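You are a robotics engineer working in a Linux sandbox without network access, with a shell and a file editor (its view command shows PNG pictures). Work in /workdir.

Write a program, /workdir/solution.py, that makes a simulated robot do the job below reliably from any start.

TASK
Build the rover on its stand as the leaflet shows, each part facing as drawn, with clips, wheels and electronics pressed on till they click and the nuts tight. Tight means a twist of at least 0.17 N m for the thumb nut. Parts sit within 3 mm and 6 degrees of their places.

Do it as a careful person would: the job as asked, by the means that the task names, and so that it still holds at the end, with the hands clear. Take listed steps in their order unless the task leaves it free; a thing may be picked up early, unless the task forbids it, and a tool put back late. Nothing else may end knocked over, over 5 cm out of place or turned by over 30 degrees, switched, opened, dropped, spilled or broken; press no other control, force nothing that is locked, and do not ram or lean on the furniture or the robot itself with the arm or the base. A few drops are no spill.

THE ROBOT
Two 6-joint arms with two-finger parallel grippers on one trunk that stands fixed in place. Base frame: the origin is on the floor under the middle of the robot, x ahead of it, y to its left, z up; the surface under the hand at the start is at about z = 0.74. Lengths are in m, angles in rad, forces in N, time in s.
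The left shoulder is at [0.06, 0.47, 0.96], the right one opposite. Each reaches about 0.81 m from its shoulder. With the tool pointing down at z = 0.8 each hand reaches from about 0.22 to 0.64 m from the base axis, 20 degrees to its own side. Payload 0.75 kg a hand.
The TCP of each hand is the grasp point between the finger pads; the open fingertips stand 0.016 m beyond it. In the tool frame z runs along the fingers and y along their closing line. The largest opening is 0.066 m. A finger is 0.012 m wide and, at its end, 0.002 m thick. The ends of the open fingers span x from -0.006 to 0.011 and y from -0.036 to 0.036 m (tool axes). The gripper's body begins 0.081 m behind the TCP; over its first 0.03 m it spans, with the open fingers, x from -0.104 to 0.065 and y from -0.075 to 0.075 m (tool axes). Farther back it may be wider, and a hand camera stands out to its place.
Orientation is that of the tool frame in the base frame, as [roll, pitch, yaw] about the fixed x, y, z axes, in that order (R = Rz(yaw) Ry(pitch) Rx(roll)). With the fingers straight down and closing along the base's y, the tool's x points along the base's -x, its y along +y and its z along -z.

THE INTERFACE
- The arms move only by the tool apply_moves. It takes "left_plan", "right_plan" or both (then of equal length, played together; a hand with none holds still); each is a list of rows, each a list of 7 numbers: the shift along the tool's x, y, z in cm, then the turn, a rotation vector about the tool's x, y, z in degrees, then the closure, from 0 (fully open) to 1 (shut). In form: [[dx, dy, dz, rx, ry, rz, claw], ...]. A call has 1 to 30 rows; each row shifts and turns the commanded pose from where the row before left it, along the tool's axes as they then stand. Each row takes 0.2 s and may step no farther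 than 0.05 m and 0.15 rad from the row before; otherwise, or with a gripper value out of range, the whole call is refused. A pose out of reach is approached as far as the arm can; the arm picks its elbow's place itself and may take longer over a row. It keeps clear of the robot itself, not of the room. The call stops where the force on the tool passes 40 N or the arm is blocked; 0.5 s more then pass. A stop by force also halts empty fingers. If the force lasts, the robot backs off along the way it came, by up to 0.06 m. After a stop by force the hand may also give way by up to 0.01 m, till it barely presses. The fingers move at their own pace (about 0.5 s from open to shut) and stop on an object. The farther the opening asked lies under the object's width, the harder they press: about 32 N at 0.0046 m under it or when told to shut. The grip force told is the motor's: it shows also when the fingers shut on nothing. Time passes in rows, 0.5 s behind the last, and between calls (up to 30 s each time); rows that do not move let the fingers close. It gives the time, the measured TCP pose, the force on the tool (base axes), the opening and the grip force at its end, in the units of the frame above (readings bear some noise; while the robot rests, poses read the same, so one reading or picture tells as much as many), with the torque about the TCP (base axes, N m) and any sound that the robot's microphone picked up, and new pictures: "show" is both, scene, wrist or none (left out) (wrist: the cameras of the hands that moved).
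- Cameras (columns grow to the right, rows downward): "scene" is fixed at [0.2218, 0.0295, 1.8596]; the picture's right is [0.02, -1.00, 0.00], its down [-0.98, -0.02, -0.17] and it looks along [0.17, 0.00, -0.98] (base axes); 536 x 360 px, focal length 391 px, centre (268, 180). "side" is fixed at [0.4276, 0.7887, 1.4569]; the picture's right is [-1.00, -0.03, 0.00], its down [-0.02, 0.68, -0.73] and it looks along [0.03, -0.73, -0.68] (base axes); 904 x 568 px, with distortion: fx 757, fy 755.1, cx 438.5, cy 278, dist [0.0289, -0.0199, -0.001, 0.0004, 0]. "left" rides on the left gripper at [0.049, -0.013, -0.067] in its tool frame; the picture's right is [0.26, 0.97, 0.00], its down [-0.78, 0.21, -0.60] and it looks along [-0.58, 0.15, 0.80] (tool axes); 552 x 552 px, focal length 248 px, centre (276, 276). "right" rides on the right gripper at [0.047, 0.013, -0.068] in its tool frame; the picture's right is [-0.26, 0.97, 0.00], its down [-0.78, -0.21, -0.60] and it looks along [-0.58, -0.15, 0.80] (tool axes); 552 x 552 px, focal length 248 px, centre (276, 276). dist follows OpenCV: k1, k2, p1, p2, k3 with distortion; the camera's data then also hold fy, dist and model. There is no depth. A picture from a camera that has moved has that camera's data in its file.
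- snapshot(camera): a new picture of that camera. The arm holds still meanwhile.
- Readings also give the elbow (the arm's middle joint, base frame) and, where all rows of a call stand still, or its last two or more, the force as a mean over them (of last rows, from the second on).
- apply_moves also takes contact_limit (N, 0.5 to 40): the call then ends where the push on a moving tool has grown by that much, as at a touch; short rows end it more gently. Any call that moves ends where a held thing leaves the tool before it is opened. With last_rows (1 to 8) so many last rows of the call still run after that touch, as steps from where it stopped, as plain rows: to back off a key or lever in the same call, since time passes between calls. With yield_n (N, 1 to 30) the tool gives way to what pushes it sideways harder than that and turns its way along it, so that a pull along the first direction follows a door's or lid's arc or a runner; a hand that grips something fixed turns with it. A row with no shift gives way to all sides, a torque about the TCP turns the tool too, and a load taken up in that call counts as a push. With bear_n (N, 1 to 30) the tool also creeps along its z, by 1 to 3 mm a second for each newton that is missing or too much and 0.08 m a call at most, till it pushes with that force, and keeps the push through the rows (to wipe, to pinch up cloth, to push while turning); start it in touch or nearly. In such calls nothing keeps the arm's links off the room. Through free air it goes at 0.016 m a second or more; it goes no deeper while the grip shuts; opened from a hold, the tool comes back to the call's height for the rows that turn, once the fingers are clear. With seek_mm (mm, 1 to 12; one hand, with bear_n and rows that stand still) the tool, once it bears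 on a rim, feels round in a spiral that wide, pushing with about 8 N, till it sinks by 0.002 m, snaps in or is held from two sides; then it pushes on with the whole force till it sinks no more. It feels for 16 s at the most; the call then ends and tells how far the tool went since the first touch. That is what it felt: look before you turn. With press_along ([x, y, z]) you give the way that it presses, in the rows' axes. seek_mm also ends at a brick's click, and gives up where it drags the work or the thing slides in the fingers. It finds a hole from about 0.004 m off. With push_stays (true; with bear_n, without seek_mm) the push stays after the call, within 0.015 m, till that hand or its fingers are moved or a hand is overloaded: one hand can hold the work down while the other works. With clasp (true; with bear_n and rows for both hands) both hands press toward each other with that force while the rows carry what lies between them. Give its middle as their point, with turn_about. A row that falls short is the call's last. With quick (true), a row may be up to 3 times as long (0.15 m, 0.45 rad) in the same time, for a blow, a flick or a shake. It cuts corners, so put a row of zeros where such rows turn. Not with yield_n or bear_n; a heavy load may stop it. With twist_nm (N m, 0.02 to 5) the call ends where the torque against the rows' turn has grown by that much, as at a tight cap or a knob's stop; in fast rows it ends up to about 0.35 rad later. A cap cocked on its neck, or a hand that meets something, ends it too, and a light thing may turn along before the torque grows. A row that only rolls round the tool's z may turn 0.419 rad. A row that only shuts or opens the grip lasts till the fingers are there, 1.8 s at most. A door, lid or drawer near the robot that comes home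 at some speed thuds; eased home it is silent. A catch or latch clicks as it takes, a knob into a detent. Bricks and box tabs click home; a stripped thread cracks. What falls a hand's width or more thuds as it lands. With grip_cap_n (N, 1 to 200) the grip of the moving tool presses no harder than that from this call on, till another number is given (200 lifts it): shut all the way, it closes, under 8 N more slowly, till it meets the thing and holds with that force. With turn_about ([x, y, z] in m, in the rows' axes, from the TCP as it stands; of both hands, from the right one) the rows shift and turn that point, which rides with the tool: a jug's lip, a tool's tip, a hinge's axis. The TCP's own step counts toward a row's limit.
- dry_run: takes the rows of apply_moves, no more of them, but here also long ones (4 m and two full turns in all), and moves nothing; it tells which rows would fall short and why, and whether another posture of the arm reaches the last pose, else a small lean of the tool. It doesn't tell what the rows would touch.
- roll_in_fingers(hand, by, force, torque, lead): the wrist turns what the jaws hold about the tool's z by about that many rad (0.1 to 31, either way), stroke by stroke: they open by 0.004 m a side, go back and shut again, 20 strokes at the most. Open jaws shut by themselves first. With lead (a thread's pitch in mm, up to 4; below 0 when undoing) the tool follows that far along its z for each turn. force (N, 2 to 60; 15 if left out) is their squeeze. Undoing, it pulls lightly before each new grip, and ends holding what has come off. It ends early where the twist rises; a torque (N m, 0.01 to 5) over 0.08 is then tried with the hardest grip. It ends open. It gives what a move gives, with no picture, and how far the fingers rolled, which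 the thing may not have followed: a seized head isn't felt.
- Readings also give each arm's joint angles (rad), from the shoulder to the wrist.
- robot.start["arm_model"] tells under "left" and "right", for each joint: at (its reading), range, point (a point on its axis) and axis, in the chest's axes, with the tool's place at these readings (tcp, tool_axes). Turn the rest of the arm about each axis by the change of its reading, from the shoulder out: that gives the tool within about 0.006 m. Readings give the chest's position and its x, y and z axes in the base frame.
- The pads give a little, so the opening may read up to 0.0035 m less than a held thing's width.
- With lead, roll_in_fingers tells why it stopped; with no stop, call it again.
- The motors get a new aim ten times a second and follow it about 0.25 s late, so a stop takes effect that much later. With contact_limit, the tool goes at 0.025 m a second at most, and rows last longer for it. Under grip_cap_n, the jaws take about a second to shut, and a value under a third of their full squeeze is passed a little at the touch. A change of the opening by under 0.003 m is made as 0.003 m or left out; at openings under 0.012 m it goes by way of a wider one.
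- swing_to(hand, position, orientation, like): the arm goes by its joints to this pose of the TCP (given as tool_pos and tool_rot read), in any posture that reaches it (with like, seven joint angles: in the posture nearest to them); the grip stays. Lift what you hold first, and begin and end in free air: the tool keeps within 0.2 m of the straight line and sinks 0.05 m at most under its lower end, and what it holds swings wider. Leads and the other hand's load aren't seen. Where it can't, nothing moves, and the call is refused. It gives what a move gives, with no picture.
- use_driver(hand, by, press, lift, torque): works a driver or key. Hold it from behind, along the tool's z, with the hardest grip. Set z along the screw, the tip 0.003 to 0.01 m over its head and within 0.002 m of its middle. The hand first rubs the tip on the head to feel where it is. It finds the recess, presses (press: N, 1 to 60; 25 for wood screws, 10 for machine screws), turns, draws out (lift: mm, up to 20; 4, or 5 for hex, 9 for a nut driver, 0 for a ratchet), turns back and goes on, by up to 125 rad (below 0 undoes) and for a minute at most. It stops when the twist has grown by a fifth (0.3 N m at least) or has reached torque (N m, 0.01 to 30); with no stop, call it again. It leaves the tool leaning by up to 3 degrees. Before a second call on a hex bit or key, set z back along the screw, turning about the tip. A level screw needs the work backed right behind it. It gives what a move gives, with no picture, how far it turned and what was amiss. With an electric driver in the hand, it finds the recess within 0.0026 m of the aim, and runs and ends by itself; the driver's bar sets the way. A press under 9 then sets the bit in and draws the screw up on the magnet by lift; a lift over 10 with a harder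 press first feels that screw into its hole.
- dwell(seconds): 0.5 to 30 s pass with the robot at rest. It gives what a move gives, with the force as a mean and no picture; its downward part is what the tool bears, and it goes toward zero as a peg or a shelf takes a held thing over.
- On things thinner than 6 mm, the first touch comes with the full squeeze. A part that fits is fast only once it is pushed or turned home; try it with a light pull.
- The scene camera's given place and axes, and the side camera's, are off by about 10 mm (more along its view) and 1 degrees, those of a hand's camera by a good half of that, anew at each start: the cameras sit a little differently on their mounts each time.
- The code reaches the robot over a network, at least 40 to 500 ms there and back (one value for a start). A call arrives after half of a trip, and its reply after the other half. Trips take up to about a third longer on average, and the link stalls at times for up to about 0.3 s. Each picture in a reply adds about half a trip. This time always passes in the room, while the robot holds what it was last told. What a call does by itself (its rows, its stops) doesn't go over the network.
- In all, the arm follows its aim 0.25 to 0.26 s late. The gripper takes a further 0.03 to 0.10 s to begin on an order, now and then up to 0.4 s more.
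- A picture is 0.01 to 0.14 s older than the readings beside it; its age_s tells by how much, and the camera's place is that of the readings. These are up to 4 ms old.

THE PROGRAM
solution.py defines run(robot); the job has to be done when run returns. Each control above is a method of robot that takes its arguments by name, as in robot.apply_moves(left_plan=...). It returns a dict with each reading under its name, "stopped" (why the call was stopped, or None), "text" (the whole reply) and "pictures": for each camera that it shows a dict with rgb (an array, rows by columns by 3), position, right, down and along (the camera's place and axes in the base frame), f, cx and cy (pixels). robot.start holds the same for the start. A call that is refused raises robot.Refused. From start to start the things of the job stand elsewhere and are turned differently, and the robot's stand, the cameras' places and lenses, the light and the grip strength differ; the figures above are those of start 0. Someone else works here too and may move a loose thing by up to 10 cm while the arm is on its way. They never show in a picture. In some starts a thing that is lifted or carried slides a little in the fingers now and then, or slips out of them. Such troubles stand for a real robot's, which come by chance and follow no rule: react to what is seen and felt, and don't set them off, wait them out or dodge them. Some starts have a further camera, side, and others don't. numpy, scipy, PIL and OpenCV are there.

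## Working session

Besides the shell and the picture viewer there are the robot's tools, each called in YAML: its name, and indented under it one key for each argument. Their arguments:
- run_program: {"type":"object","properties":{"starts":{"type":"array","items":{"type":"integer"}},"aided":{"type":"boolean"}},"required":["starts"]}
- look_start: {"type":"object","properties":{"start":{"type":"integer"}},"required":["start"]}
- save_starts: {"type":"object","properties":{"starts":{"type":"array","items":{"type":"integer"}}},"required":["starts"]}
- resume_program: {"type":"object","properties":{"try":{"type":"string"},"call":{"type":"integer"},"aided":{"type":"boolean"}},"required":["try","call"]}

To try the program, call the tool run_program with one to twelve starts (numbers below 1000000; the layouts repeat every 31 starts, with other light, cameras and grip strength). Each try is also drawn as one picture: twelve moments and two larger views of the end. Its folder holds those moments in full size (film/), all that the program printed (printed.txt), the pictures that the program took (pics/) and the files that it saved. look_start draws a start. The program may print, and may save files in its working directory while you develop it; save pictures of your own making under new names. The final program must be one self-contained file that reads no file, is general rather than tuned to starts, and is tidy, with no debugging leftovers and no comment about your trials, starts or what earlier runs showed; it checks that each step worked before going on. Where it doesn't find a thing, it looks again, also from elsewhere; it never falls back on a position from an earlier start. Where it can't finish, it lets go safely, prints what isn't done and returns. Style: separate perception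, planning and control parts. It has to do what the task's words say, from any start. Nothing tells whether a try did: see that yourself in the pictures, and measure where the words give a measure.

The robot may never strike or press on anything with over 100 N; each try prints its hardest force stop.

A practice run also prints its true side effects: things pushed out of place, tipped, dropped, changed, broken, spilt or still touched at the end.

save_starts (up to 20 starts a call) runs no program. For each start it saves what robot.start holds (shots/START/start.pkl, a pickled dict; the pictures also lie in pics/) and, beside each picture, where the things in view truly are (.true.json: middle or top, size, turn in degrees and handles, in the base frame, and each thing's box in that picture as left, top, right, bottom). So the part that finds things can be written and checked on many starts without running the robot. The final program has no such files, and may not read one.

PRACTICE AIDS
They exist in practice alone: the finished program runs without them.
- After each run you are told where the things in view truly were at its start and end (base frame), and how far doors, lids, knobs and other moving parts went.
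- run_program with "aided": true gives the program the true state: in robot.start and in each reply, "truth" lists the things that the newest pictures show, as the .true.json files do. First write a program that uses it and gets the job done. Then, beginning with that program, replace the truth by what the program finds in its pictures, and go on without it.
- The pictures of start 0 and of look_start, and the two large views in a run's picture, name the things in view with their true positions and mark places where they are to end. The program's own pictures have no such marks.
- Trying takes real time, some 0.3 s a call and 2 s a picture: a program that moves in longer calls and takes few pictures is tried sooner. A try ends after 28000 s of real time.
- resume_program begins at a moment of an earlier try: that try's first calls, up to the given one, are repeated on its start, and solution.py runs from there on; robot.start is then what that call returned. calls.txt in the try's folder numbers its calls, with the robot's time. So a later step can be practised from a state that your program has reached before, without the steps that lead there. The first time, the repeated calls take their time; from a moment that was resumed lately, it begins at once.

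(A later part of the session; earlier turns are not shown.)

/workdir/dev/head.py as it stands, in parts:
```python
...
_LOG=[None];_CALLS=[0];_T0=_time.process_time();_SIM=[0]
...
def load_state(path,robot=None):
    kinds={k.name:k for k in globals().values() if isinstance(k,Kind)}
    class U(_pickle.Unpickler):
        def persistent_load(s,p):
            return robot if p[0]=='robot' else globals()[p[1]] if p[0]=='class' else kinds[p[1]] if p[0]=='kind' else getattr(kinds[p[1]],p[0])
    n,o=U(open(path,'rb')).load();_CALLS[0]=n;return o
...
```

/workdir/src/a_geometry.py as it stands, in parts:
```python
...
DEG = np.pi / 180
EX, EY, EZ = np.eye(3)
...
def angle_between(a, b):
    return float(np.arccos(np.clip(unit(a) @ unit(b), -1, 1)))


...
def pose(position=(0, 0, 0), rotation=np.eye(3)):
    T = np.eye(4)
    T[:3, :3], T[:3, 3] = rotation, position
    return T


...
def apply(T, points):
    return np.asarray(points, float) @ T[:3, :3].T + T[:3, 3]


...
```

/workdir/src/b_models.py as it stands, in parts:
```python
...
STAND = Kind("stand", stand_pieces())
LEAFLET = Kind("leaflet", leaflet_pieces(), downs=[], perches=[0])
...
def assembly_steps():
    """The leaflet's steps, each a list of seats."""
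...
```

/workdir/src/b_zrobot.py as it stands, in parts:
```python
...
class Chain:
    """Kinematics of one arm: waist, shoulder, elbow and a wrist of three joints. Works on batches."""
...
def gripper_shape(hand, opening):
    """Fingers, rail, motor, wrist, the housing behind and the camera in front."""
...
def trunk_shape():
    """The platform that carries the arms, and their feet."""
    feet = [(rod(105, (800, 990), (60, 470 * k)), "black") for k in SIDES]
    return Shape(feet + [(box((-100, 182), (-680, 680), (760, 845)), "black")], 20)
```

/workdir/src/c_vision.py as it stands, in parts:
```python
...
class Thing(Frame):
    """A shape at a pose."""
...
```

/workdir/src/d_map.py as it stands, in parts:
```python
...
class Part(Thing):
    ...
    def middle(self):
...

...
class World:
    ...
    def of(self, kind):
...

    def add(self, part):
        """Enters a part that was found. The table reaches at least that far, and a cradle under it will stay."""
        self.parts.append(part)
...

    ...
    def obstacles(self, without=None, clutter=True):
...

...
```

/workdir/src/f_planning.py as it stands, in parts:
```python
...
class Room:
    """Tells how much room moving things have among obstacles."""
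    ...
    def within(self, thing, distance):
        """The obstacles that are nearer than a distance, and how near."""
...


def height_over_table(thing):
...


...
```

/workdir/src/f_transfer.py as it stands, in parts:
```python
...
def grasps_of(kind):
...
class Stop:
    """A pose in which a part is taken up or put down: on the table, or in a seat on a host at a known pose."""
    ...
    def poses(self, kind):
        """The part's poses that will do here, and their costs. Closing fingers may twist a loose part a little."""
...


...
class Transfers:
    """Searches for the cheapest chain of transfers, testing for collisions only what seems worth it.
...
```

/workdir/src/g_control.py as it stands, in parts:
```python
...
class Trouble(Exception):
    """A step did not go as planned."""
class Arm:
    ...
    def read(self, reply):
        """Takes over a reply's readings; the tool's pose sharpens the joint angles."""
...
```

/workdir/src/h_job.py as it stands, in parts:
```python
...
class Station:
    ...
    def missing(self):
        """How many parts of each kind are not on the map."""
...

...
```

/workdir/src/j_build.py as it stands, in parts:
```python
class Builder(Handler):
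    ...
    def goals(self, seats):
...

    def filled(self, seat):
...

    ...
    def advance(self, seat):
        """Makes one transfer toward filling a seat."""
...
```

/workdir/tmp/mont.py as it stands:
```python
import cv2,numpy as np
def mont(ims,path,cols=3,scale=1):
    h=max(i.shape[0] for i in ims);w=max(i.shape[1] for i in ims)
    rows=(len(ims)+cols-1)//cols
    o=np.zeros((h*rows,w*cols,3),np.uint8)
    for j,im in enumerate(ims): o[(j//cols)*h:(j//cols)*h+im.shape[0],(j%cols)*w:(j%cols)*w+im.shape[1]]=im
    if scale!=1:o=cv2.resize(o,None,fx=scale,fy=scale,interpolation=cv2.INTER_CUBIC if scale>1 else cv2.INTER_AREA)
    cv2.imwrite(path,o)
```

```bash
cd /workdir && cat > dev/plan_lib.py <<'E'
exec(open('/workdir/dev/lib.py').read())
import collections
def stock(s):
    fs=sorted(glob.glob(f'/workdir/stocks/{s}.pkl'))
    st=load_state(fs[0]) if fs else load_state(f'/workdir/tmp/found{s}.pkl')[0]
    st.__class__=Builder;st.seats=[x for step in assembly_steps() for x in step];W=st.world
    for p in W.parts: p.seat=None;p.part=None;p.levels=None;p.absences=0
    for p in W.clutter: p.part=None
    for a in st.arms:
        c=a.calibration;a.held=None;a.chain=c.chain=Chain(a.chain.shoulder)
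        if not hasattr(c,'local'): c.local,c.local_doubt,c.locality=np.zeros(6),np.diag(c.LOCAL_SPREAD**2),np.zeros(6)
    W.clutter[0]=Thing(trunk_shape(),np.eye(4))
    if not fs: W.table=np.vstack([p.middle() for p in W.parts if p.kind is not LEAFLET]+[apply(W.of(LEAFLET)[0].T,[(0,-200,0),(0,200,0)])])
    return st
def diag(st,stop,part,name):
    K=part.kind;W=st.world
    holds=[(a,g) for a in st.arms for g in grasps_of(K)];room=Room(W.obstacles(part))
    tr=Transfers(K,holds,stop,[],[stop],room,room);c=tr.cost[0];out=collections.defaultdict(collections.Counter)
    for y,h in zip(*np.nonzero(np.isfinite(c))):
        a,g=holds[h];T=stop.poses(K)[0][y]@g.T;sh=gripper_shape(a.hand,g.opening)
        why={(o.part.kind.name if o.part else 'clutter') for r in (0,18,45) for o,d in room.within(Thing(sh,pose(r*EZ)@T),1)}
        if height_over_table(Thing(sh,T))<0.7: why.add('table')
        t=angle_between(T[:3,2],-EZ)/DEG*(-1 if T[2,0]>0 else 1)
        out[a.hand[0],round(g.width),int(round(t/10)*10)][','.join(sorted(w[:5] for w in why)) or 'OK']+=1
    print('   ',name,stop.T[:3,3].round(),'up',stop.T[2,:3].round(1),' '.join(f"{k[0]}w{k[1]}t{k[2]}:"+('OK%d'%v['OK'] if 'OK' in v else '/'.join(list(v)[:2])) for k,v in sorted(out.items())))
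E
cat > dev/plan_all.py <<'E'
# plan_all.py S.. [-v] [-k KIND]: whole assembly, planning only
exec(open('/workdir/dev/plan_lib.py').read())
args=sys.argv[1:];verbose='-v' in args;only=[globals()[a] for a in args if a.isupper()]
_LOG[0]=open('/dev/null','w');checkpoint=lambda st:None
def desc(v): return f"{v.arm.hand[0]}w{v.grasp.width:.0f}t{angle_between(v.T[:3, 2], -EZ) / DEG:.0f}"
for s in [a for a in args if a.isdigit()]:
    st=stock(s);W=st.world;line=[];t0=time.time();print('=====',s,'stand',W.of(STAND)[0].T[:2,3].round(),'missing',[k.name for k in st.missing()])
    def take(v,p): st.cur=(v,p)
    def park(v): p=st.cur[1];p.T=v.stop.T;line.append(f'({p.kind.name[-6:]} {desc(st.cur[0])})')
    def mount(v,h,*a): p=st.cur[1];p.T=v.stop.T;p.seat=v.stop.seat;line.append(f'{p.kind.name[-6:]} {desc(v)}')
    st.take,st.park,st.mount,st.take_stock,st.update_map=take,park,mount,(lambda *a:None),(lambda:None)
    for seat in st.seats:
        loose=[p for p in W.of(seat.kind) if p.loose()]
        if not loose: continue
        try:
            if only and seat.kind not in only: raise Trouble('skip')
            for k in range(10):
                st.advance(seat)
                if st.filled(seat): break
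            else: raise Trouble('LOOP')
        except Trouble as t:
            if str(t)!='skip':
                print('  FAIL',seat.kind.name,seat.T[:2,3],t)
                if verbose: diag(st,Stop(loose[0].T),loose[0],'PICK');diag(st,st.goals([seat])[0],loose[0],'SEAT')
            loose[0].T=st.goals([seat])[0].T;loose[0].seat=seat
    print('  %d transfers %.0fs:'%(len(line),time.time()-t0),', '.join(line if '-a' in args else [l for l in line if l[0]=='(']),flush=True)
E
cat > tmp/par.sh <<'E'
#!/bin/bash
# par.sh "S list" args : plan_all on two cores
export OMP_NUM_THREADS=1 OPENBLAS_NUM_THREADS=1; cd /workdir; l="$1"; shift
echo $l | tr ' ' '\n' | xargs -P2 -I{} sh -c "python3 dev/plan_all.py {} $* > tmp/pl{}.txt 2>&1"; for s in $l; do cat tmp/pl$s.txt; done
E
chmod +x tmp/par.sh; time tmp/par.sh "0 1 2 6 8 9 12 17 19 23 26" -v | cut -c1-420
```

```text
===== 0 stand [528. 102.] missing ['thumb nut']
  FAIL wheel [-66.5  49.6] no way to put the sensor aside
    PICK [ 403. -270.  776.] up [-0.  0.  1.] rw26t-60:OK14 rw26t-50:OK46 rw26t-40:OK56 rw26t-30:OK56 rw26t-20:OK56 rw26t-10:OK56 rw26t0:OK56 rw26t10:OK56 rw26t20:OK56 rw26t30:OK56 rw26t40:OK56 rw26t50:OK56 rw26t60:OK44 rw26t70:OK8
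    SEAT [577. 169. 794.] up [-0.  0.  1.] lw26t-60:batte,chass,clip,motor/chass,clip,motor lw26t-50:OK1 lw26t-40:OK2 lw26t-30:OK10 lw26t-20:OK12 lw26t-10:OK16 lw26t0:OK27 lw26t10:OK15 lw26t20:OK13 lw26t30:OK11 lw26t40:OK3 lw26t50:chass,clip/chass lw26t60:batte,chass,clip,motor/chass,clip,motor
  FAIL wheel [66.5 49.6] no way to put the sensor aside
    PICK [331. 388. 776.] up [-0. -0.  1.] lw26t-60:OK3 lw26t-50:OK18 lw26t-40:OK28 lw26t-30:OK28 lw26t-20:OK46 lw26t-10:OK56 lw26t0:OK56 lw26t10:OK56 lw26t20:OK47 lw26t30:OK26 lw26t40:OK19 lw26t50:clutt
    SEAT [578.  36. 795.] up [ 0. -0.  1.] lw26t-60:chass,clip/chass,clip,motor lw26t-50:OK1 lw26t-40:OK2 lw26t-30:OK2 lw26t30:OK1 lw26t40:OK6 lw26t50:OK1 lw26t60:clip/chass,clip
  FAIL spacer [43.  73.5] no way to put the sensor aside
    PICK [383. 206. 761.] up [-0.  0.  1.] lw12t-50:OK22 lw12t-40:OK102 lw12t-30:OK125 lw12t-20:OK163 lw12t-10:OK180 lw12t0:OK184 lw12t10:OK176 lw12t20:OK156 lw12t30:OK140 lw12t40:OK129 lw12t50:OK104 lw12t60:OK28
    SEAT [601.  60. 805.] up [ 0. -0.  1.] lw12t-70:chass,space,wheel/batte,chass,clip,stand,wheel lw12t-60:batte,chass,wheel/batte,chass,clip,motor,wheel lw12t-50:OK3 lw12t-40:OK2 lw12t-30:chass,wheel/chass,motor,wheel lw12t30:wheel/motor,wheel lw12t40:OK2 lw12t50:chass,wheel/clip,wheel lw12t60:chass,motor,wheel/chass,wheel lw12t70:chass,motor,wheel/chass,clip,motor,wheel rw12t-60:clip,wheel/clip,motor,wheel rw12t-5
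  FAIL spacer [-43.   73.5] no way to put the sensor aside
    PICK [541. 222. 761.] up [-0.  0.  1.] lw12t-50:OK14 lw12t-40:OK58 lw12t-30:OK75 lw12t-20:OK97 lw12t-10:OK128 lw12t0:OK137 lw12t10:OK133 lw12t20:OK118 lw12t30:OK81 lw12t40:OK64 lw12t50:OK58 lw12t60:OK11
    SEAT [601. 146. 805.] up [ 0. -0.  1.] lw12t-70:wheel/chass,clip,wheel lw12t-60:batte,chass,wheel/batte,chass,clip,motor,wheel lw12t-50:chass,wheel/chass,motor,wheel lw12t-40:OK1 lw12t-30:OK3 lw12t-20:OK4 lw12t-10:wheel/motor,wheel lw12t10:wheel/motor,wheel lw12t20:OK5 lw12t30:OK5 lw12t40:OK3 lw12t50:OK1 lw12t60:wheel/motor,wheel lw12t70:wheel/motor,wheel
  FAIL spacer [ 38.  -71.5] no way to put the sensor aside
    PICK [405. 346. 761.] up [0. 0. 1.] lw12t-50:OK55 lw12t-40:OK168 lw12t-30:OK168 lw12t-20:OK176 lw12t-10:OK184 lw12t0:OK184 lw12t10:OK183 lw12t20:OK163 lw12t30:OK144 lw12t40:OK155 lw12t50:OK127 lw12t60:OK41
    SEAT [456.  64. 805.] up [ 0. -0.  1.] lw12t-70:OK2 lw12t-60:OK26 lw12t-50:OK41 lw12t-40:OK55 lw12t-30:OK70 lw12t-20:OK82 lw12t-10:OK107 lw12t0:OK139 lw12t10:OK111 lw12t20:OK90 lw12t30:OK78 lw12t40:OK69 lw12t50:OK51 lw12t60:OK39 lw12t70:OK8 rw12t-60:OK25 rw12t-50:OK42 rw12t-40:OK53 rw12t-30:OK42 rw12t-20:OK11 rw12t20:OK14 rw12t30:OK42 rw12t40:OK56 rw12t50:OK42 rw12t60:OK48
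  FAIL spacer [-38.  -71.5] no way to put the sensor aside
    PICK [639. 153. 761.] up [-0.  0.  1.] lw12t-50:wheel/chass,motor,space,wheel lw12t-40:wheel/chass,space,wheel lw12t-30:chass,space,wheel/wheel lw12t-20:chass,space,wheel/chass,motor,space,wheel lw12t20:chass,space,wheel/chass,motor,space,wheel lw12t30:space,wheel/chass,space,wheel lw12t40:wheel/space,wheel lw12t50:wheel/space,wheel lw12t60:wheel/chass,motor,space,wheel
    SEAT [456. 140. 805.] up [ 0. -0.  1.] lw12t-70:OK8 lw12t-60:OK65 lw12t-50:OK67 lw12t-40:OK67 lw12t-30:OK91 lw12t-20:OK113 lw12t-10:OK138 lw12t0:OK134 lw12t10:OK130 lw12t20:OK119 lw12t30:OK102 lw12t40:OK72 lw12t50:OK67 lw12t60:OK75 lw12t70:OK19 rw12t-60:OK5 rw12t-50:OK13 rw12t-40:OK7 rw12t40:OK5 rw12t50:OK14 rw12t60:OK8
  FAIL upper deck [0. 0.] no way to put the sensor aside
    PICK [ 672. -328.  755.] up [ 0.  -0.1  1. ] rw10t-50:OK2 rw10t-40:OK2 rw10t-30:OK2 rw10t-20:OK2 rw10t-10:OK1 rw10t10:OK1 rw10t20:OK2 rw10t30:OK2 rw10t40:OK2 rw10t50:OK2 rw10t60:OK2
    SEAT [528. 103. 830.] up [ 0. -0.  1.] lw10t-70:OK1 lw10t-60:OK2 lw10t-50:OK2 lw10t-40:OK2 lw10t-30:OK2 lw10t-20:OK2 lw10t-10:OK2 lw10t0:OK1 lw10t10:OK2 lw10t20:OK2 lw10t30:OK2 lw10t40:OK2 lw10t50:OK2 lw10t60:OK2 lw10t70:OK1 lw44t-60:OK1 lw44t-50:OK2 lw44t-40:OK2 lw44t-30:OK2 lw44t-20:OK2 lw44t-10:OK2 lw44t0:OK3 lw44t10:OK2 lw44t20:OK2 lw44t30:OK2 lw44t40:OK2 lw44t50:OK2 lw44t60:OK2
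  FAIL thumb nut [43.  73.5] no way to put the sensor aside
    PICK [ 568. -288.  740.] up [-0.  0.  1.] rw24t-40:OK13 rw24t-30:OK25 rw24t-20:OK37 rw24t-10:OK46 rw24t0:OK46 rw24t10:OK46 rw24t20:OK41 rw24t30:OK28 rw24t40:OK24 rw24t50:OK11
    SEAT [601.  60. 830.] up [ 0. -0.  1.] lw24t-70:OK1 lw24t-60:OK4 lw24t-50:OK6 lw24t-40:OK6 lw24t-30:OK3 lw24t30:OK5 lw24t40:OK5 lw24t50:OK5 lw24t60:chass,upper,wheel/chass,wheel lw24t70:chass,space,upper,wheel/clip,upper,wheel rw24t-60:OK4 rw24t-50:OK2 rw24t50:OK4 rw24t60:OK4
  FAIL thumb nut [-43.   73.5] no way to put the sensor aside
    PICK [ 489. -327.  740.] up [0. 0. 1.] rw24t-40:OK23 rw24t-30:OK41 rw24t-20:OK46 rw24t-10:OK46 rw24t0:OK46 rw24t10:OK45 rw24t20:OK44 rw24t30:OK38 rw24t40:OK36 rw24t50:OK23
    SEAT [601. 146. 830.] up [ 0. -0.  1.] lw24t-70:OK4 lw24t-60:OK8 lw24t-50:OK8 lw24t-40:OK8 lw24t-30:OK8 lw24t-20:OK6 lw24t-10:OK1 lw24t10:upper lw24t20:OK8 lw24t30:OK11 lw24t40:OK10 lw24t50:OK8 lw24t60:OK8 lw24t70:OK4
  FAIL thumb nut [ 38.  -71.5] no way to put the sensor aside
    PICK [655. 109. 740.] up [-0.  0.  1.] lw24t-40:chass,clip,motor,space,stand,thumb,upper,wheel/batte,chass,clip,motor,space,stand,thumb,upper,wheel lw24t-30:chass,clip,motor,space,stand,thumb,upper,wheel/batte,chass,clip,motor,space,stand,thumb,upper,wheel lw24t30:chass,motor,space,stand,thumb,upper,wheel/chass,clip,motor,space,stand,thumb,upper,wheel lw24t40:chass,clip,motor,space,stand,thumb,upper,wheel/chass,m
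    SEAT [456.  64. 830.] up [ 0. -0.  1.] lw24t-70:chass,upper,wheel/chass,upper lw24t-60:OK9 lw24t-50:OK13 lw24t-40:OK22 lw24t-30:OK23 lw24t-20:OK27 lw24t-10:OK32 lw24t0:OK46 lw24t10:OK35 lw24t20:OK29 lw24t30:OK27 lw24t40:OK25 lw24t50:OK15 lw24t60:OK11 lw24t70:OK1 rw24t-60:OK14 rw24t-50:OK12 rw24t-40:OK16 rw24t-30:OK13 rw24t-20:OK4 rw24t20:OK4 rw24t30:OK12 rw24t40:OK16 rw24t50:OK12 rw24t60:OK14
  FAIL board [ 0.  44.5] no way to put the sensor aside
    PICK [376. -75. 740.] up [0. 0. 1.] lw53t-40:OK7 lw53t-30:OK8 lw53t-20:OK7 lw53t-10:OK1 lw53t20:OK6 lw53t30:OK8 lw53t40:OK7 lw53t50:OK3 rw53t-40:OK7 rw53t-30:OK16 rw53t-20:OK16 rw53t-10:OK16 rw53t0:OK16 rw53t10:OK16 rw53t20:OK16 rw53t30:OK16 rw53t40:OK10 rw53t50:OK3
    SEAT [572. 103. 834.] up [ 0. -0.  1.] lw53t-60:OK2 lw53t-50:OK6 lw53t-40:OK6 lw53t-30:OK6 lw53t-20:OK6 lw53t-10:OK4 lw53t10:OK4 lw53t20:OK6 lw53t30:OK6 lw53t40:OK6 lw53t50:OK2 lw53t60:thumb,upper
  FAIL beacon [  0.  -37.5] no way to put the sensor aside
    PICK [ 434. -172.  751.] up [-1.   0.2 -0. ] rw21t-40:OK5 rw21t-30:OK9 rw21t-20:OK9 rw21t-10:OK8 rw21t0:OK4 rw21t10:OK8 rw21t20:OK9 rw21t30:OK9 rw21t40:OK7 rw21t50:OK3
    SEAT [490. 102. 838.] up [ 0. -0.  1.] lw21t-70:OK4 lw21t-60:OK17 lw21t-50:OK14 lw21t-40:OK17 lw21t-30:OK17 lw21t-20:OK18 lw21t-10:OK21 lw21t0:OK28 lw21t10:OK22 lw21t20:OK21 lw21t30:OK19 lw21t40:OK17 lw21t50:OK14 lw21t60:OK17 lw21t70:OK4 rw21t-60:OK6 rw21t-50:OK8 rw21t-40:OK8 rw21t-30:OK2 rw21t40:OK8 rw21t50:OK8 rw21t60:OK6
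  FAIL sensor [  0.  -69.4] no way to put the sensor aside
    PICK [578.  -4. 753.] up [ 0.  1. -0.] 
    SEAT [458. 102. 839.] up [ 0. -0.  1.] lw42t-60:OK2 lw42t-50:OK2 lw42t-40:OK2 lw42t-30:OK2 lw42t-20:OK3 lw42t-10:OK4 lw42t0:OK4 lw42t10:OK4 lw42t20:OK4 lw42t30:OK2 lw42t40:OK2 lw42t50:OK2 lw42t60:OK2
  9 transfers 56s: (attery lw38t10), (clip lw27t0), (clip lw27t0)
===== 1 stand [532. -98.] missing []
  FAIL wheel [-66.5  49.6] no way to put the sensor aside
    PICK [429. 250. 776.] up [-0. -0.  1.] lw26t-40:OK16 lw26t-30:OK28 lw26t-20:OK28 lw26t-10:OK28 lw26t0:OK28 lw26t10:OK28 lw26t20:OK28 lw26t30:OK2
    SEAT [581. -31. 795.] up [ 0. -0.  1.] rw26t-70:batte,chass,clip,motor/chass,clip,motor rw26t-60:batte,chass,clip,motor/chass,clip,motor rw26t-50:OK2 rw26t-40:OK1 rw26t-30:clip,motor rw26t40:OK3 rw26t50:OK4 rw26t60:batte,chass,clip,motor/chass,clip,motor rw26t70:batte,chass,clip,motor/chass,clip,motor
  FAIL wheel [66.5 49.6] no way to put the sensor aside
    PICK [ 372. -459.  776.] up [-0.  0.  1.] rw26t-60:OK3 rw26t-50:OK27 rw26t-40:OK35 rw26t-30:OK28 rw26t-20:OK42 rw26t-10:OK56 rw26t0:OK28 rw26t10:OK28 rw26t20:OK14 rw26t40:OK2
    SEAT [ 581. -164.  795.] up [-0.  0.  1.] rw26t-70:chass,clip/chass,clip,motor rw26t-60:chass,clip/clip rw26t-50:OK2 rw26t-40:OK6 rw26t-30:OK10 rw26t-20:OK15 rw26t-10:OK16 rw26t0:OK5 rw26t10:OK15 rw26t20:OK14 rw26t30:OK12 rw26t40:OK8 rw26t50:chass/chass,clip rw26t60:chass,clip/chass,clip,motor rw26t70:chass,clip/chass,clip,motor
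  FAIL spacer [43.  73.5] no way to put the sensor aside
    PICK [379.  95. 761.] up [-0.  0.  1.] lw12t-50:OK26 lw12t-40:OK110 lw12t-30:OK160 lw12t-20:OK187 lw12t-10:OK184 lw12t0:OK184 lw12t10:OK176 lw12t20:OK176 lw12t30:OK160 lw12t40:OK136 lw12t50:OK105 lw12t60:OK19 rw12t-50:OK11 rw12t-40:OK42 rw12t-30:OK48 rw12t-20:OK33 rw12t-10:OK4 rw12t10:OK1 rw12t20:OK36 rw12t30:OK56 rw12t40:OK53 rw12t50:OK45 rw12t60:OK15
    SEAT [ 605. -140.  805.] up [-0.  0.  1.] rw12t-70:batte,chass,wheel/chass,clip,wheel rw12t-60:chass,wheel/batte,chass,wheel rw12t-50:chass,wheel/chass,motor,wheel rw12t-40:OK1 rw12t-30:OK3 rw12t-20:OK4 rw12t20:OK3 rw12t30:OK5 rw12t40:OK3 rw12t50:OK1 rw12t60:batte,motor,wheel/wheel rw12t70:batte,chass,clip,motor,wheel/batte,chass,clip,motor,stand,wheel
  FAIL spacer [-43.   73.5] no way to put the sensor aside
    PICK [369. 312. 761.] up [ 0. -0.  1.] lw12t-50:OK54 lw12t-40:OK166 lw12t-30:OK168 lw12t-20:OK174 lw12t-10:OK184 lw12t0:OK184 lw12t10:OK184 lw12t20:OK154 lw12t30:OK142 lw12t40:OK145 lw12t50:OK112 lw12t60:OK30
    SEAT [605. -54. 805.] up [-0.  0.  1.] lw12t-70:wheel/clip,wheel lw12t-60:wheel/motor,wheel lw12t50:wheel lw12t60:wheel/motor,wheel lw12t70:wheel/motor,wheel rw12t-70:batte,chass,wheel/batte,chass,clip,stand,wheel rw12t-60:chass,wheel/batte,chass,wheel rw12t-50:OK2 rw12t-40:OK2 rw12t-30:wheel/motor,wheel rw12t30:wheel/motor,wheel rw12t40:OK1 rw12t50:wheel/motor,wheel rw12t60:wheel/chass,clip,motor,wheel rw12t70:w
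  FAIL spacer [ 38.  -71.5] no way to put the sensor aside
    PICK [318. 237. 761.] up [-0. -0.  1.] lw12t-50:OK47 lw12t-40:OK129 lw12t-30:OK136 lw12t-20:OK142 lw12t-10:OK172 lw12t0:OK184 lw12t10:OK180 lw12t20:OK158 lw12t30:OK144 lw12t40:OK154 lw12t50:OK106 lw12t60:OK35
    SEAT [ 460. -136.  805.] up [-0.  0.  1.] lw12t-70:OK2 lw12t-60:OK9 lw12t-50:OK14 lw12t-40:OK3 lw12t40:OK3 lw12t50:OK12 lw12t60:OK9 lw12t70:OK7 rw12t-70:OK9 rw12t-60:OK73 rw12t-50:OK65 rw12t-40:OK69 rw12t-30:OK89 rw12t-20:OK101 rw12t-10:OK133 rw12t0:OK129 rw12t10:OK127 rw12t20:OK116 rw12t30:OK93 rw12t40:OK72 rw12t50:OK66 rw12t60:OK74 rw12t70:OK29
  FAIL spacer [-38.  -71.5] no way to put the sensor aside
    PICK [ 637. -113.  761.] up [0. 0. 1.] rw12t-50:batte,chass,clip,motor,space,stand,wheel/chass,clip,motor,stand,wheel rw12t-40:batte,chass,clip,motor,space,stand,wheel/batte,chass,motor,space,stand,wheel rw12t-30:batte,chass,motor,space,wheel/batte,chass,motor,space,stand,wheel rw12t30:chass,motor,space,wheel/chass,motor,space,stand,wheel rw12t40:chass,clip,motor,space,wheel/chass,motor,space,stand,wheel rw12t50:
    SEAT [460. -60. 805.] up [-0.  0.  1.] lw12t-70:OK6 lw12t-60:OK35 lw12t-50:OK44 lw12t-40:OK52 lw12t-30:OK38 lw12t-20:OK2 lw12t30:OK38 lw12t40:OK52 lw12t50:OK48 lw12t60:OK42 lw12t70:OK22 rw12t-70:OK5 rw12t-60:OK35 rw12t-50:OK43 rw12t-40:OK52 rw12t-30:OK66 rw12t-20:OK74 rw12t-10:OK94 rw12t0:OK124 rw12t10:OK98 rw12t20:OK80 rw12t30:OK76 rw12t40:OK66 rw12t50:OK49 rw12t60:OK39 rw12t70:OK20
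  FAIL upper deck [0. 0.] no way to put the sensor aside
    PICK [ 693. -523.  744.] up [-0. -0.  1.] rw10t-50:OK1 rw10t-40:OK2 rw10t-30:OK2 rw10t-20:OK2 rw10t20:OK2 rw10t30:OK2 rw10t40:OK2 rw10t50:OK2 rw10t60:OK1 rw44t-50:OK1 rw44t-40:OK2 rw44t-30:OK2 rw44t30:OK2 rw44t40:OK2 rw44t50:OK2 rw44t60:OK1
    SEAT [531. -98. 830.] up [-0.  0.  1.] rw10t-70:OK1 rw10t-60:OK2 rw10t-50:OK2 rw10t-40:OK2 rw10t-30:OK2 rw10t-20:OK2 rw10t-10:OK2 rw10t10:OK2 rw10t20:OK2 rw10t30:OK2 rw10t40:OK2 rw10t50:OK2 rw10t60:OK2 rw10t70:OK1 rw44t-70:chass rw44t-60:OK2 rw44t-50:OK2 rw44t-40:OK2 rw44t-30:OK2 rw44t-20:OK2 rw44t-10:OK2 rw44t10:OK2 rw44t20:OK2 rw44t30:OK2 rw44t40:OK2 rw44t50:OK2 rw44t60:OK2 rw44t70:OK1
  FAIL thumb nut [43.  73.5] no way to put the sensor aside
    PICK [ 703. -329.  740.] up [-0.  0.  1.] rw24t-40:OK6 rw24t-30:OK12 rw24t-20:OK8 rw24t20:OK8 rw24t30:OK13 rw24t40:OK12 rw24t50:OK3
    SEAT [ 605. -140.  830.] up [-0.  0.  1.] rw24t-70:OK4 rw24t-60:OK8 rw24t-50:OK8 rw24t-40:OK8 rw24t-30:OK8 rw24t-20:OK5 rw24t20:OK7 rw24t30:OK10 rw24t40:OK10 rw24t50:OK8 rw24t60:OK8 rw24t70:OK4
  FAIL thumb nut [-43.   73.5] no way to put the sensor aside
    PICK [ 546. -555.  740.] up [-0.  0.  1.] rw24t-40:OK20 rw24t-30:OK38 rw24t-20:OK46 rw24t-10:OK46 rw24t0:OK46 rw24t10:OK44 rw24t20:OK44 rw24t30:OK37 rw24t40:OK30 rw24t50:OK7
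    SEAT [605. -54. 830.] up [-0.  0.  1.] lw24t-70:OK2 lw24t-60:OK4 lw24t-50:OK1 lw24t50:OK1 lw24t60:OK5 lw24t70:OK2 rw24t-70:OK1 rw24t-60:OK4 rw24t-50:OK4 rw24t-40:OK6 rw24t-30:OK2 rw24t30:OK3 rw24t40:OK5 rw24t50:OK4 rw24t60:upper/clip,upper rw24t70:upper/chass,clip,thumb,upper
  FAIL thumb nut [ 38.  -71.5] no way to put the sensor aside
    PICK [ 448. -508.  740.] up [0. 0. 1.] rw24t-40:OK31 rw24t-30:OK42 rw24t-20:OK45 rw24t-10:OK45 rw24t0:OK44 rw24t10:OK44 rw24t20:OK42 rw24t30:OK38 rw24t40:OK39 rw24t50:OK26
    SEAT [ 460. -136.  830.] up [-0.  0.  1.] lw24t-70:chass/upper lw24t-60:OK2 lw24t-50:OK4 lw24t-40:OK1 lw24t40:OK2 lw24t50:OK7 lw24t60:OK3 lw24t70:OK1 rw24t-70:OK7 rw24t-60:OK20 rw24t-50:OK19 rw24t-40:OK26 rw24t-30:OK32 rw24t-20:OK38 rw24t-10:OK46 rw24t0:OK44 rw24t10:OK44 rw24t20:OK42 rw24t30:OK34 rw24t40:OK30 rw24t50:OK22 rw24t60:OK20 rw24t70:OK6
  FAIL thumb nut [-38.  -71.5] no way to put the sensor aside
    PICK [ 418. -267.  740.] up [-0.  0.  1.] rw24t-40:OK25 rw24t-30:OK35 rw24t-20:OK36 rw24t-10:OK43 rw24t0:OK46 rw24t10:OK46 rw24t20:OK40 rw24t30:OK38 rw24t40:OK40 rw24t50:OK19
    SEAT [460. -60. 830.] up [-0.  0.  1.] lw24t-70:OK6 lw24t-60:OK12 lw24t-50:OK14 lw24t-40:OK15 lw24t-30:OK12 lw24t-20:OK1 lw24t30:OK11 lw24t40:OK15 lw24t50:OK14 lw24t60:OK12 lw24t70:OK6 rw24t-70:OK3 rw24t-60:OK8 rw24t-50:OK13 rw24t-40:OK20 rw24t-30:OK23 rw24t-20:OK25 rw24t-10:OK29 rw24t0:OK43 rw24t10:OK33 rw24t20:OK27 rw24t30:OK26 rw24t40:OK23 rw24t50:OK15 rw24t60:OK10 rw24t70:OK3
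  FAIL board [ 0.  44.5] no way to put the sensor aside
    PICK [ 349. -370.  740.] up [0. 0. 1.] rw53t-40:OK6 rw53t-30:OK16 rw53t-20:OK16 rw53t-10:OK16 rw53t0:OK16 rw53t10:OK16 rw53t20:OK16 rw53t30:OK16 rw53t40:OK13 rw53t50:OK4
    SEAT [576. -97. 835.] up [-0.  0.  1.] rw53t-70:OK1 rw53t-60:OK4 rw53t-50:OK6 rw53t-40:OK6 rw53t-30:OK6 rw53t-20:OK6 rw53t20:OK4 rw53t30:OK6 rw53t40:OK6 rw53t50:OK5 rw53t60:thumb,upper/upper rw53t70:thumb,upper
< truncated lines 79-92 >
... sensor [  0.  -69.4] no sensor can be brought to its seat
    PICK [406. -55. 753.] up [0. 1. 0.] rw42t-40:OK1 rw42t-30:OK2 rw42t-20:OK2 rw42t-10:OK2 rw42t0:OK4 rw42t10:OK3 rw42t20:OK2 rw42t30:OK2 rw42t40:OK1 rw42t50:table
    SEAT [413. 100. 839.] up [0. 0. 1.] lw42t-70:OK1 lw42t-60:OK2 lw42t-50:OK2 lw42t-40:OK2 lw42t-30:OK3 lw42t-20:OK4 lw42t-10:OK4 lw42t0:OK4 lw42t10:OK4 lw42t20:OK4 lw42t30:OK4 lw42t40:OK2 lw42t50:OK2 lw42t60:OK2 lw42t70:OK1 rw42t-70:OK1 rw42t-60:OK2 rw42t-50:OK1 rw42t50:OK1 rw42t60:OK2 rw42t70:OK1
  23 transfers 9s: (clip lw27t0), (beacon lw21t4), (clip lw27t5), (mb nut rw24t5), (beacon lw21t4)
===== 8 stand [425.  -0.] missing ['spacer']
  FAIL clip [39.05 22.45] no clip can be brought to its seat
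    PICK [221. 221. 748.] up [-0. -1. -0.] lw27t-40:clutt,wheel/clutt lw27t-30:clutt,wheel/clutt lw27t-20:clutt lw27t-10:clutt lw27t0:clutt lw27t10:clutt lw27t20:clutt lw27t30:clutt lw27t40:clutt rw27t40:clutt
    SEAT [447. -39. 802.] up [0. 0. 1.] lw15t-70:chass,motor lw15t-60:chass,motor lw15t-50:chass,motor/motor lw15t-40:motor lw15t-30:motor lw15t-20:OK4 lw15t20:OK2 lw15t30:motor lw15t40:motor lw15t50:motor lw15t60:chass,clip,motor/chass,motor lw15t70:chass,clip,motor lw27t-60:chass lw27t-50:OK2 lw27t-40:OK4 lw27t-30:OK4 lw27t-20:OK2 lw27t30:chass lw27t40:chass lw27t50:chass lw27t60:chass lw27t70:batte,chass rw12t-10:
  FAIL thumb nut [-38.  -71.5] no thumb nut can be brought to its seat
    PICK [540. -21. 740.] up [-0. -0.  1.] lw24t-40:chass,clip,motor,space,stand,thumb,upper,wheel/chass,motor,space,stand,thumb,upper,wheel lw24t-30:chass,space,stand,thumb,upper,wheel/batte,chass,clip,motor,space,stand,thumb,upper,wheel lw24t30:chass,motor,space,stand,thumb,upper,wheel/chass,clip,motor,space,stand,thumb,upper,wheel lw24t40:chass,clip,motor,space,stand,thumb,upper,wheel/chass,motor,space,stand,thumb
    SEAT [353.  38. 830.] up [0. 0. 1.] lw24t-70:OK8 lw24t-60:OK16 lw24t-50:OK17 lw24t-40:OK23 lw24t-30:OK31 lw24t-20:OK37 lw24t-10:OK46 lw24t0:OK46 lw24t10:OK45 lw24t20:OK42 lw24t30:OK34 lw24t40:OK28 lw24t50:OK20 lw24t60:OK21 lw24t70:OK8 rw24t-70:OK2 rw24t-60:clutt/clutt,upper rw24t-50:OK7 rw24t-40:OK15 rw24t-30:OK20 rw24t-20:OK24 rw24t-10:OK24 rw24t0:OK37 rw24t10:OK27 rw24t20:OK26 rw24t30:OK25 rw24t40:OK18 rw24t50:
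  FAIL sensor [  0.  -69.4] no sensor can be brought to its seat
    PICK [ 281. -300.  753.] up [ 0.  1. -0.] rw42t-40:OK1 rw42t-30:OK4 rw42t-20:OK4 rw42t-10:OK4 rw42t0:OK4 rw42t10:OK4 rw42t20:OK4 rw42t30:OK4 rw42t40:OK1
    SEAT [355.  -0. 840.] up [0. 0. 1.] lw42t-70:clutt lw42t-60:clutt lw42t-50:OK2 lw42t-40:OK2 lw42t-30:OK2 lw42t-20:OK2 lw42t-10:OK4 lw42t0:OK4 lw42t10:OK4 lw42t20:OK3 lw42t30:OK2 lw42t40:OK2 lw42t50:OK2 lw42t60:OK2 lw42t70:OK1 rw42t-70:clutt rw42t-60:clutt rw42t-50:OK2 rw42t-40:OK2 rw42t-30:OK2 rw42t-20:OK2 rw42t-10:OK4 rw42t0:OK4 rw42t10:OK4 rw42t20:OK3 rw42t30:OK2 rw42t40:OK2 rw42t50:OK2 rw42t60:OK2 rw42t70:OK1
  19 transfers 29s: (attery rw38t0), (clip rw27t10), (board lw53t20)
===== 9 stand [524.  -3.] missing ['thumb nut']
  FAIL sensor [  0.  -69.4] no sensor can be brought to its seat
    PICK [ 412. -494.  753.] up [-0.  1.  0.] rw42t-40:OK3 rw42t-30:OK3 rw42t-20:OK2 rw42t-10:OK3 rw42t0:OK4 rw42t10:OK3 rw42t20:OK1 rw42t30:OK1
    SEAT [454.  -2. 839.] up [-0.  0.  1.] lw42t-70:OK1 lw42t-60:OK2 lw42t-50:OK2 lw42t-40:OK2 lw42t-30:OK2 lw42t-20:OK2 lw42t-10:OK1 lw42t20:OK2 lw42t30:OK2 lw42t40:OK2 lw42t50:OK2 lw42t60:OK2 lw42t70:OK1 rw42t-70:OK1 rw42t-60:OK2 rw42t-50:OK2 rw42t-40:OK2 rw42t-30:OK2 rw42t-20:OK2 rw42t-10:OK1 rw42t10:OK1 rw42t20:OK2 rw42t30:OK2 rw42t40:OK2 rw42t50:OK2 rw42t60:OK2 rw42t70:OK1
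  21 transfers 11s: (clip lw27t10), (clip lw27t40), (r deck rw44t0)
===== 12 stand [477.  52.] missing ['thumb nut', 'spacer']
  FAIL sensor [  0.  -69.4] no sensor can be brought to its seat
    PICK [ 263. -198.  753.] up [-0.  1.  0.] rw42t-40:table rw42t-30:OK2 rw42t-20:OK2 rw42t-10:OK2 rw42t0:OK2 rw42t10:OK2
    SEAT [407.  52. 840.] up [0. 0. 1.] lw42t-70:OK1 lw42t-60:OK2 lw42t-50:OK2 lw42t-40:OK2 lw42t-30:OK2 lw42t-20:OK3 lw42t-10:OK4 lw42t0:OK4 lw42t10:OK4 lw42t20:OK3 lw42t30:OK2 lw42t40:OK2 lw42t50:OK2 lw42t60:OK2 lw42t70:OK1 rw42t-70:OK1 rw42t-60:OK2 rw42t-50:OK2 rw42t-40:OK2 rw42t-30:OK2 rw42t-20:OK1 rw42t20:OK1 rw42t30:OK2 rw42t40:OK2 rw42t50:OK2 rw42t60:OK2 rw42t70:OK1
  19 transfers 4s: (clip lw27t0), (board rw53t5)
===== 17 stand [520. -97.] missing ['spacer']
  FAIL wheel [66.5 49.6] no wheel can be brought to its seat
    PICK [466. 315. 776.] up [-0. -0.  1.] lw26t-60:OK13 lw26t-50:OK29 lw26t-40:OK50 lw26t-30:OK56 lw26t-20:OK56 lw26t-10:OK56 lw26t0:OK56 lw26t10:OK56 lw26t20:OK56 lw26t30:OK56 lw26t40:OK56 lw26t50:OK48 lw26t60:OK28 lw26t70:OK12
    SEAT [ 570. -164.  795.] up [0. 0. 1.] rw26t-70:chass,clip/chass,clip,motor rw26t-60:chass,clip/clip rw26t-50:OK2 rw26t-40:OK6 rw26t-30:OK10 rw26t-20:OK15 rw26t-10:OK16 rw26t0:OK15 rw26t10:OK15 rw26t20:OK14 rw26t30:OK12 rw26t40:OK8 rw26t50:chass/chass,clip rw26t60:chass,clip/chass,clip,motor rw26t70:chass,clip/chass,clip,motor
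  FAIL sensor [  0.  -69.4] no sensor can be brought to its seat
    PICK [ 653. -451.  753.] up [-0.  1.  0.] rw42t-40:socke rw42t-30:OK2 rw42t-20:OK2 rw42t-10:OK2 rw42t0:OK4 rw42t10:OK3 rw42t20:OK2 rw42t30:OK2 rw42t40:OK1
    SEAT [451. -98. 840.] up [0. 0. 1.] rw42t-70:OK1 rw42t-60:OK2 rw42t-50:OK2 rw42t-40:OK2 rw42t-30:OK2 rw42t-20:OK2 rw42t-10:OK4 rw42t0:OK4 rw42t10:OK4 rw42t20:OK3 rw42t30:OK2 rw42t40:OK2 rw42t50:OK2 rw42t60:OK2 rw42t70:OK1
  23 transfers 8s: (r deck rw44t0), (mb nut rw24t10), (spacer rw12t10), (attery rw38t15), (hassis lw58t0), (clip lw27t0)
===== 19 stand [476.   3.] missing []
  FAIL sensor [  0.  -69.4] no sensor can be brought to its seat
    PICK [ 708. -432.  753.] up [-0.  1.  0.] rw42t-30:OK2 rw42t-20:OK2 rw42t-10:OK2 rw42t10:OK1 rw42t20:OK2 rw42t30:OK2
    SEAT [406.   2. 840.] up [ 0. -0.  1.] lw42t-60:OK2 lw42t-50:OK2 lw42t-40:OK2 lw42t-30:OK2 lw42t-20:OK2 lw42t-10:OK2 lw42t0:OK4 lw42t10:OK3 lw42t20:OK2 lw42t30:OK2 lw42t40:OK2 lw42t50:OK2 lw42t60:OK2 rw42t-60:OK2 rw42t-50:OK2 rw42t-40:OK2 rw42t-30:OK2 rw42t-20:OK2 rw42t-10:OK2 rw42t0:OK4 rw42t10:OK2 rw42t20:OK2 rw42t30:OK2 rw42t40:OK2 rw42t50:OK2 rw42t60:OK2
  20 transfers 4s: (r deck rw44t20)
===== 23 stand [427. -50.] missing []
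  FAIL clip [39.05 22.45] no clip can be brought to its seat
    PICK [ 238. -395.  748.] up [-0. -1.  0.] rw27t-40:clutt,wheel/clutt rw27t-30:clutt,wheel/clutt rw27t-20:clutt,wheel/clutt rw27t-10:clutt rw27t0:clutt rw27t10:clutt rw27t20:clutt rw27t30:clutt/clutt,wheel rw27t40:clutt,wheel
    SEAT [450. -89. 802.] up [-0.  0.  1.] lw15t-60:chass,motor lw15t-50:chass,motor lw15t-40:motor lw15t-30:motor lw15t30:motor lw15t40:motor lw15t50:chass,motor/motor lw15t60:chass,clip,motor rw12t-10:OK6 rw12t0:OK8 rw12t10:OK6 rw15t-70:motor,upper rw15t-60:motor/motor,upper rw15t-50:motor rw15t-40:motor rw15t-30:motor rw15t-20:OK4 rw15t-10:OK8 rw15t0:OK8 rw15t10:OK8 rw15t20:OK6 rw15t30:motor rw15t40:motor rw15t50:
  FAIL wheel [66.5 49.6] no wheel can be brought to its seat
    PICK [261. 294. 776.] up [-0.  0.  1.] lw26t-60:OK7 lw26t-50:OK28 lw26t-40:OK28 lw26t-30:OK28 lw26t-20:OK39 lw26t-10:OK56 lw26t0:OK56 lw26t10:OK54 lw26t20:OK33 lw26t30:OK28 lw26t40:OK28 lw26t50:OK28 lw26t60:OK22 lw26t70:OK8
    SEAT [ 477. -117.  795.] up [-0.  0.  1.] rw26t-70:chass,clip/chass,clip,motor rw26t-60:chass,clip/clip rw26t-50:OK2 rw26t-40:OK6 rw26t-30:OK10 rw26t-20:OK16 rw26t-10:OK24 rw26t0:OK27 rw26t10:OK26 rw26t20:OK17 rw26t30:OK12 rw26t40:OK8 rw26t50:chass/chass,clip rw26t60:chass,clip/chass,clip,motor rw26t70:chass,clip/chass,clip,motor
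  FAIL sensor [  0.  -69.4] no sensor can be brought to its seat
    PICK [ 529. -483.  753.] up [ 0.  1. -0.] rw42t-40:OK1 rw42t-30:OK4 rw42t-20:OK4 rw42t-10:OK4 rw42t0:OK4 rw42t10:OK4 rw42t20:OK4 rw42t30:OK4 rw42t40:OK1 rw42t50:table
    SEAT [358. -50. 840.] up [-0.  0.  1.] lw42t-70:OK1 lw42t-60:clutt lw42t-50:OK2 lw42t-40:OK2 lw42t-30:OK2 lw42t-20:OK2 lw42t-10:OK2 lw42t10:OK1 lw42t20:OK2 lw42t30:OK2 lw42t40:OK2 lw42t50:OK2 lw42t60:OK2 lw42t70:OK1 rw42t-70:OK1 rw42t-60:clutt rw42t-50:OK2 rw42t-40:OK2 rw42t-30:OK4 rw42t-20:OK4 rw42t-10:OK4 rw42t0:OK4 rw42t10:OK4 rw42t20:OK4 rw42t30:OK4 rw42t40:OK2 rw42t50:OK2 rw42t60:OK2 rw42t70:OK1
  19 transfers 14s: (motor lw19t0), (r deck rw44t11)
===== 26 stand [ 474. -101.] missing []
  FAIL chassis [0. 0.] no way to put the spacer aside
    PICK [480.  97. 763.] up [-0. -0.  1.] lw58t-30:OK1 lw58t-20:OK2 lw58t-10:OK4 lw58t0:OK6 lw58t10:OK4 lw58t20:OK3 lw58t30:OK1
    SEAT [ 474. -101.  784.] up [0. 0. 1.] rw58t-30:OK2 rw58t-20:OK2 rw58t-10:OK3 rw58t0:OK6 rw58t10:OK4 rw58t20:OK2 rw58t30:OK2
  FAIL battery [  0.  -37.5] no way to put the spacer aside
    PICK [ 325. -100.  740.] up [0. 0. 1.] lw38t-40:OK1 lw38t-30:OK5 lw38t-20:OK7 lw38t-10:OK3 lw38t10:OK2 lw38t20:OK9 lw38t30:OK8 lw38t40:OK1 lw38t50:chass rw38t-40:OK3 rw38t-30:OK5 rw38t-20:OK22 rw38t-10:OK14 rw38t0:OK30 rw38t10:OK15 rw38t20:OK15
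    SEAT [ 437. -101.  783.] up [0. 0. 1.] lw38t-60:chass lw38t-50:chass lw38t-40:chass lw38t-30:chass lw38t30:chass lw38t40:chass lw38t50:chass lw38t60:chass lw38t70:chass rw38t-60:chass/chass,senso rw38t-50:chass rw38t-40:chass rw38t-30:chass rw38t-20:OK8 rw38t-10:OK18 rw38t0:OK22 rw38t10:OK20 rw38t20:OK14 rw38t30:OK2 rw38t40:chass rw38t50:chass rw38t60:chass
  FAIL motor [-39.05  26.  ] no way to put the spacer aside
    PICK [ 310. -192.  751.] up [0. 0. 1.] rw19t-40:OK1 rw19t-30:OK4 rw19t-20:OK4 rw19t-10:OK6 rw19t0:OK8 rw19t10:OK8 rw19t20:OK8 rw19t30:OK8 rw19t40:OK8 rw19t50:clutt/chass
    SEAT [500. -62. 795.] up [-0.  0. -1.] rw19t-60:batte,chass rw19t-50:OK1 rw19t-40:OK4 rw19t-30:OK4 rw19t-20:OK4 rw19t-10:OK4 rw19t0:OK2 rw19t10:OK4 rw19t20:OK3 rw19t30:chass rw19t40:chass rw19t50:chass rw19t60:batte,chass/chass rw19t70:batte,chass
  FAIL motor [39.05 26.  ] no way to put the spacer aside
    PICK [291. -30. 751.] up [ 0. -0. -1.] lw19t-40:OK2 lw19t-30:OK4 lw19t-20:OK4 lw19t-10:OK4 lw19t0:OK5 lw19t10:OK8 lw19t20:OK8 lw19t30:OK6 lw19t40:OK4 lw19t50:chass/clutt rw19t-40:clutt rw19t-30:OK4 rw19t-20:OK4 rw19t-10:OK4 rw19t0:OK5 rw19t10:OK8 rw19t20:OK6 rw19t30:OK4 rw19t40:OK1 rw19t50:clutt
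    SEAT [ 500. -140.  795.] up [0. 0. 1.] rw19t-60:batte,chass rw19t-50:OK1 rw19t-40:OK4 rw19t-30:OK4 rw19t-20:OK4 rw19t-10:OK8 rw19t0:OK8 rw19t10:OK8 rw19t20:OK3 rw19t30:chass rw19t40:chass rw19t50:chass rw19t60:batte,chass/chass rw19t70:batte,chass
  FAIL clip [-39.05  22.45] no way to put the spacer aside
    PICK [ 410. -285.  748.] up [ 0. -1.  0.] rw27t-40:OK7 rw27t-30:OK7 rw27t-20:OK7 rw27t-10:OK7 rw27t0:OK12 rw27t10:OK7 rw27t20:OK7 rw27t30:OK7 rw27t40:OK9 rw27t50:OK2
    SEAT [497. -62. 801.] up [0. 0. 1.] lw15t-70:motor lw15t-60:motor lw15t-50:motor lw15t-40:motor lw15t40:motor lw15t50:motor lw15t60:motor lw15t70:motor rw12t-10:OK4 rw12t10:OK4 rw15t-60:chass,motor/chass,motor,senso rw15t-50:chass,motor rw15t-40:motor rw15t-30:motor rw15t-20:OK2 rw15t-10:OK4 rw15t0:OK4 rw15t10:OK4 rw15t20:OK2 rw15t30:motor rw15t40:motor rw15t50:motor/chass,motor rw15t60:chass,motor rw27t-60:chass
  FAIL clip [39.05 22.45] no way to put the spacer aside
    PICK [301.  84. 748.] up [-0. -1.  0.] lw27t-40:OK4 lw27t-30:OK4 lw27t-20:OK6 lw27t-10:OK8 lw27t0:OK8 lw27t10:OK8 lw27t20:OK8 lw27t30:OK8 lw27t40:OK8 lw27t50:OK2 rw27t-40:OK2 rw27t-30:OK4 rw27t-20:OK4 rw27t10:OK4 rw27t20:OK4 rw27t30:OK4 rw27t40:OK2
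    SEAT [ 496. -140.  801.] up [0. 0. 1.] rw12t-10:OK6 rw12t0:OK8 rw12t10:OK6 rw15t-60:motor rw15t-50:motor rw15t-40:motor rw15t-30:motor rw15t-20:OK6 rw15t-10:OK8 rw15t0:OK8 rw15t10:OK8 rw15t20:OK6 rw15t30:motor rw15t40:motor rw15t50:motor rw15t60:motor rw27t-60:chass rw27t-50:OK2 rw27t-40:OK4 rw27t-30:OK4 rw27t-20:OK4 rw27t-10:OK8 rw27t0:OK8 rw27t10:OK8 rw27t20:OK4 rw27t30:chass rw27t40:chass rw27t50:chass rw27t60
  FAIL wheel [-66.5  49.6] no way to put the spacer aside
    PICK [376. 235. 776.] up [-0. -0.  1.] lw26t-60:OK13 lw26t-50:OK42 lw26t-40:OK37 lw26t-30:OK28 lw26t-20:OK56 lw26t-10:OK56 lw26t0:OK52 lw26t10:OK28 lw26t20:OK28 lw26t40:OK7 lw26t50:OK10
    SEAT [524. -35. 795.] up [-0. -0.  1.] lw26t-70:batte,chass,clip,motor/chass,clip,motor lw26t-60:batte,chass,clip,motor/chass,clip,motor lw26t-50:OK2 lw26t-40:OK1 lw26t-30:clip,motor lw26t40:OK2 lw26t50:chass,clip/chass lw26t60:batte,chass,clip,motor/chass,clip,motor lw26t70:batte,chass,clip,motor/chass,clip,motor rw26t-70:batte,chass,clip,motor/chass,clip,motor rw26t-60:batte,chass,clip,motor/chass,clip,motor rw
  FAIL wheel [66.5 49.6] no way to put the spacer aside
    PICK [ 297. -405.  776.] up [-0. -0.  1.] rw26t-60:OK4 rw26t-50:OK26 rw26t-40:OK28 rw26t-30:OK28 rw26t-20:OK39 rw26t-10:OK56 rw26t0:OK56 rw26t10:OK56 rw26t20:OK55 rw26t30:OK44 rw26t40:OK32 rw26t50:OK28 rw26t60:OK27 rw26t70:OK10
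    SEAT [ 524. -168.  795.] up [0. 0. 1.] rw26t-70:chass,clip/chass,clip,motor rw26t-60:chass,clip/clip rw26t-50:OK2 rw26t-40:OK6 rw26t-30:OK10 rw26t-20:OK15 rw26t-10:OK24 rw26t0:OK27 rw26t10:OK26 rw26t20:OK14 rw26t30:OK12 rw26t40:OK8 rw26t50:chass/chass,clip rw26t60:chass,clip/chass,clip,motor rw26t70:chass,clip/chass,clip,motor
  FAIL spacer [43.  73.5] no way to put the spacer aside
    PICK [493. -66. 762.] up [ 0. -0.  1.] lw12t-50:chass,clip,motor,stand,wheel/batte,chass,clip,motor,stand,wheel lw12t-40:chass,clip,motor,stand,wheel/batte,chass,clip,motor,stand,wheel lw12t-30:chass,clip,motor,stand,wheel/batte,chass,clip,motor,stand,wheel lw12t30:chass,clip,motor,stand,wheel/batte,chass,clip,motor,stand,wheel lw12t40:chass,clip,motor,stand,wheel/batte,chass,clip,motor,stand,wheel lw12t50:chass,
    SEAT [ 548. -144.  805.] up [0. 0. 1.] rw12t-70:batte,chass,wheel/chass,clip,wheel rw12t-60:chass,wheel/batte,chass,wheel rw12t-50:chass,wheel/chass,motor,wheel rw12t-40:chass,wheel/chass,motor,wheel rw12t-30:OK2 rw12t-20:OK4 rw12t-10:OK6 rw12t0:OK11 rw12t10:OK7 rw12t20:OK6 rw12t30:OK4 rw12t40:OK1 rw12t50:clip,wheel/wheel rw12t60:clip,motor,wheel/chass,clip,motor,wheel rw12t70:chass,clip,motor,wheel/batte,chass,c
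  FAIL sensor [  0.  -69.4] no sensor can be brought to its seat
    PICK [ 471. -209.  753.] up [-0.  1. -0.] rw42t-40:leafl,motor,space,table,thumb,upper,wheel/batte,chass,space,thumb,upper rw42t-30:motor,space,thumb,upper,wheel/space,thumb,upper,wheel rw42t-20:thumb,upper,wheel/chass,upper rw42t-10:upper,wheel/upper rw42t0:upper,wheel rw42t10:upper,wheel/chass,upper rw42t20:chass,upper/chass,thumb,upper rw42t30:chass,thumb,upper/chass,space,thumb,upper rw42t40:batte,chass,space
    SEAT [ 405. -101.  839.] up [0. 0. 1.] lw42t-70:OK1 lw42t-60:OK2 lw42t-50:OK2 lw42t50:OK1 lw42t60:OK2 lw42t70:OK1 rw42t-70:OK1 rw42t-60:OK2 rw42t-50:OK2 rw42t-40:OK2 rw42t-30:OK4 rw42t-20:OK4 rw42t-10:OK4 rw42t0:OK4 rw42t10:OK4 rw42t20:OK4 rw42t30:OK4 rw42t40:OK2 rw42t50:OK2 rw42t60:OK2 rw42t70:OK1
  12 transfers 115s: (attery rw38t5), (clip rw27t0)
real	3m36.192s
user	4m3.333s
sys	0m5.500s
```

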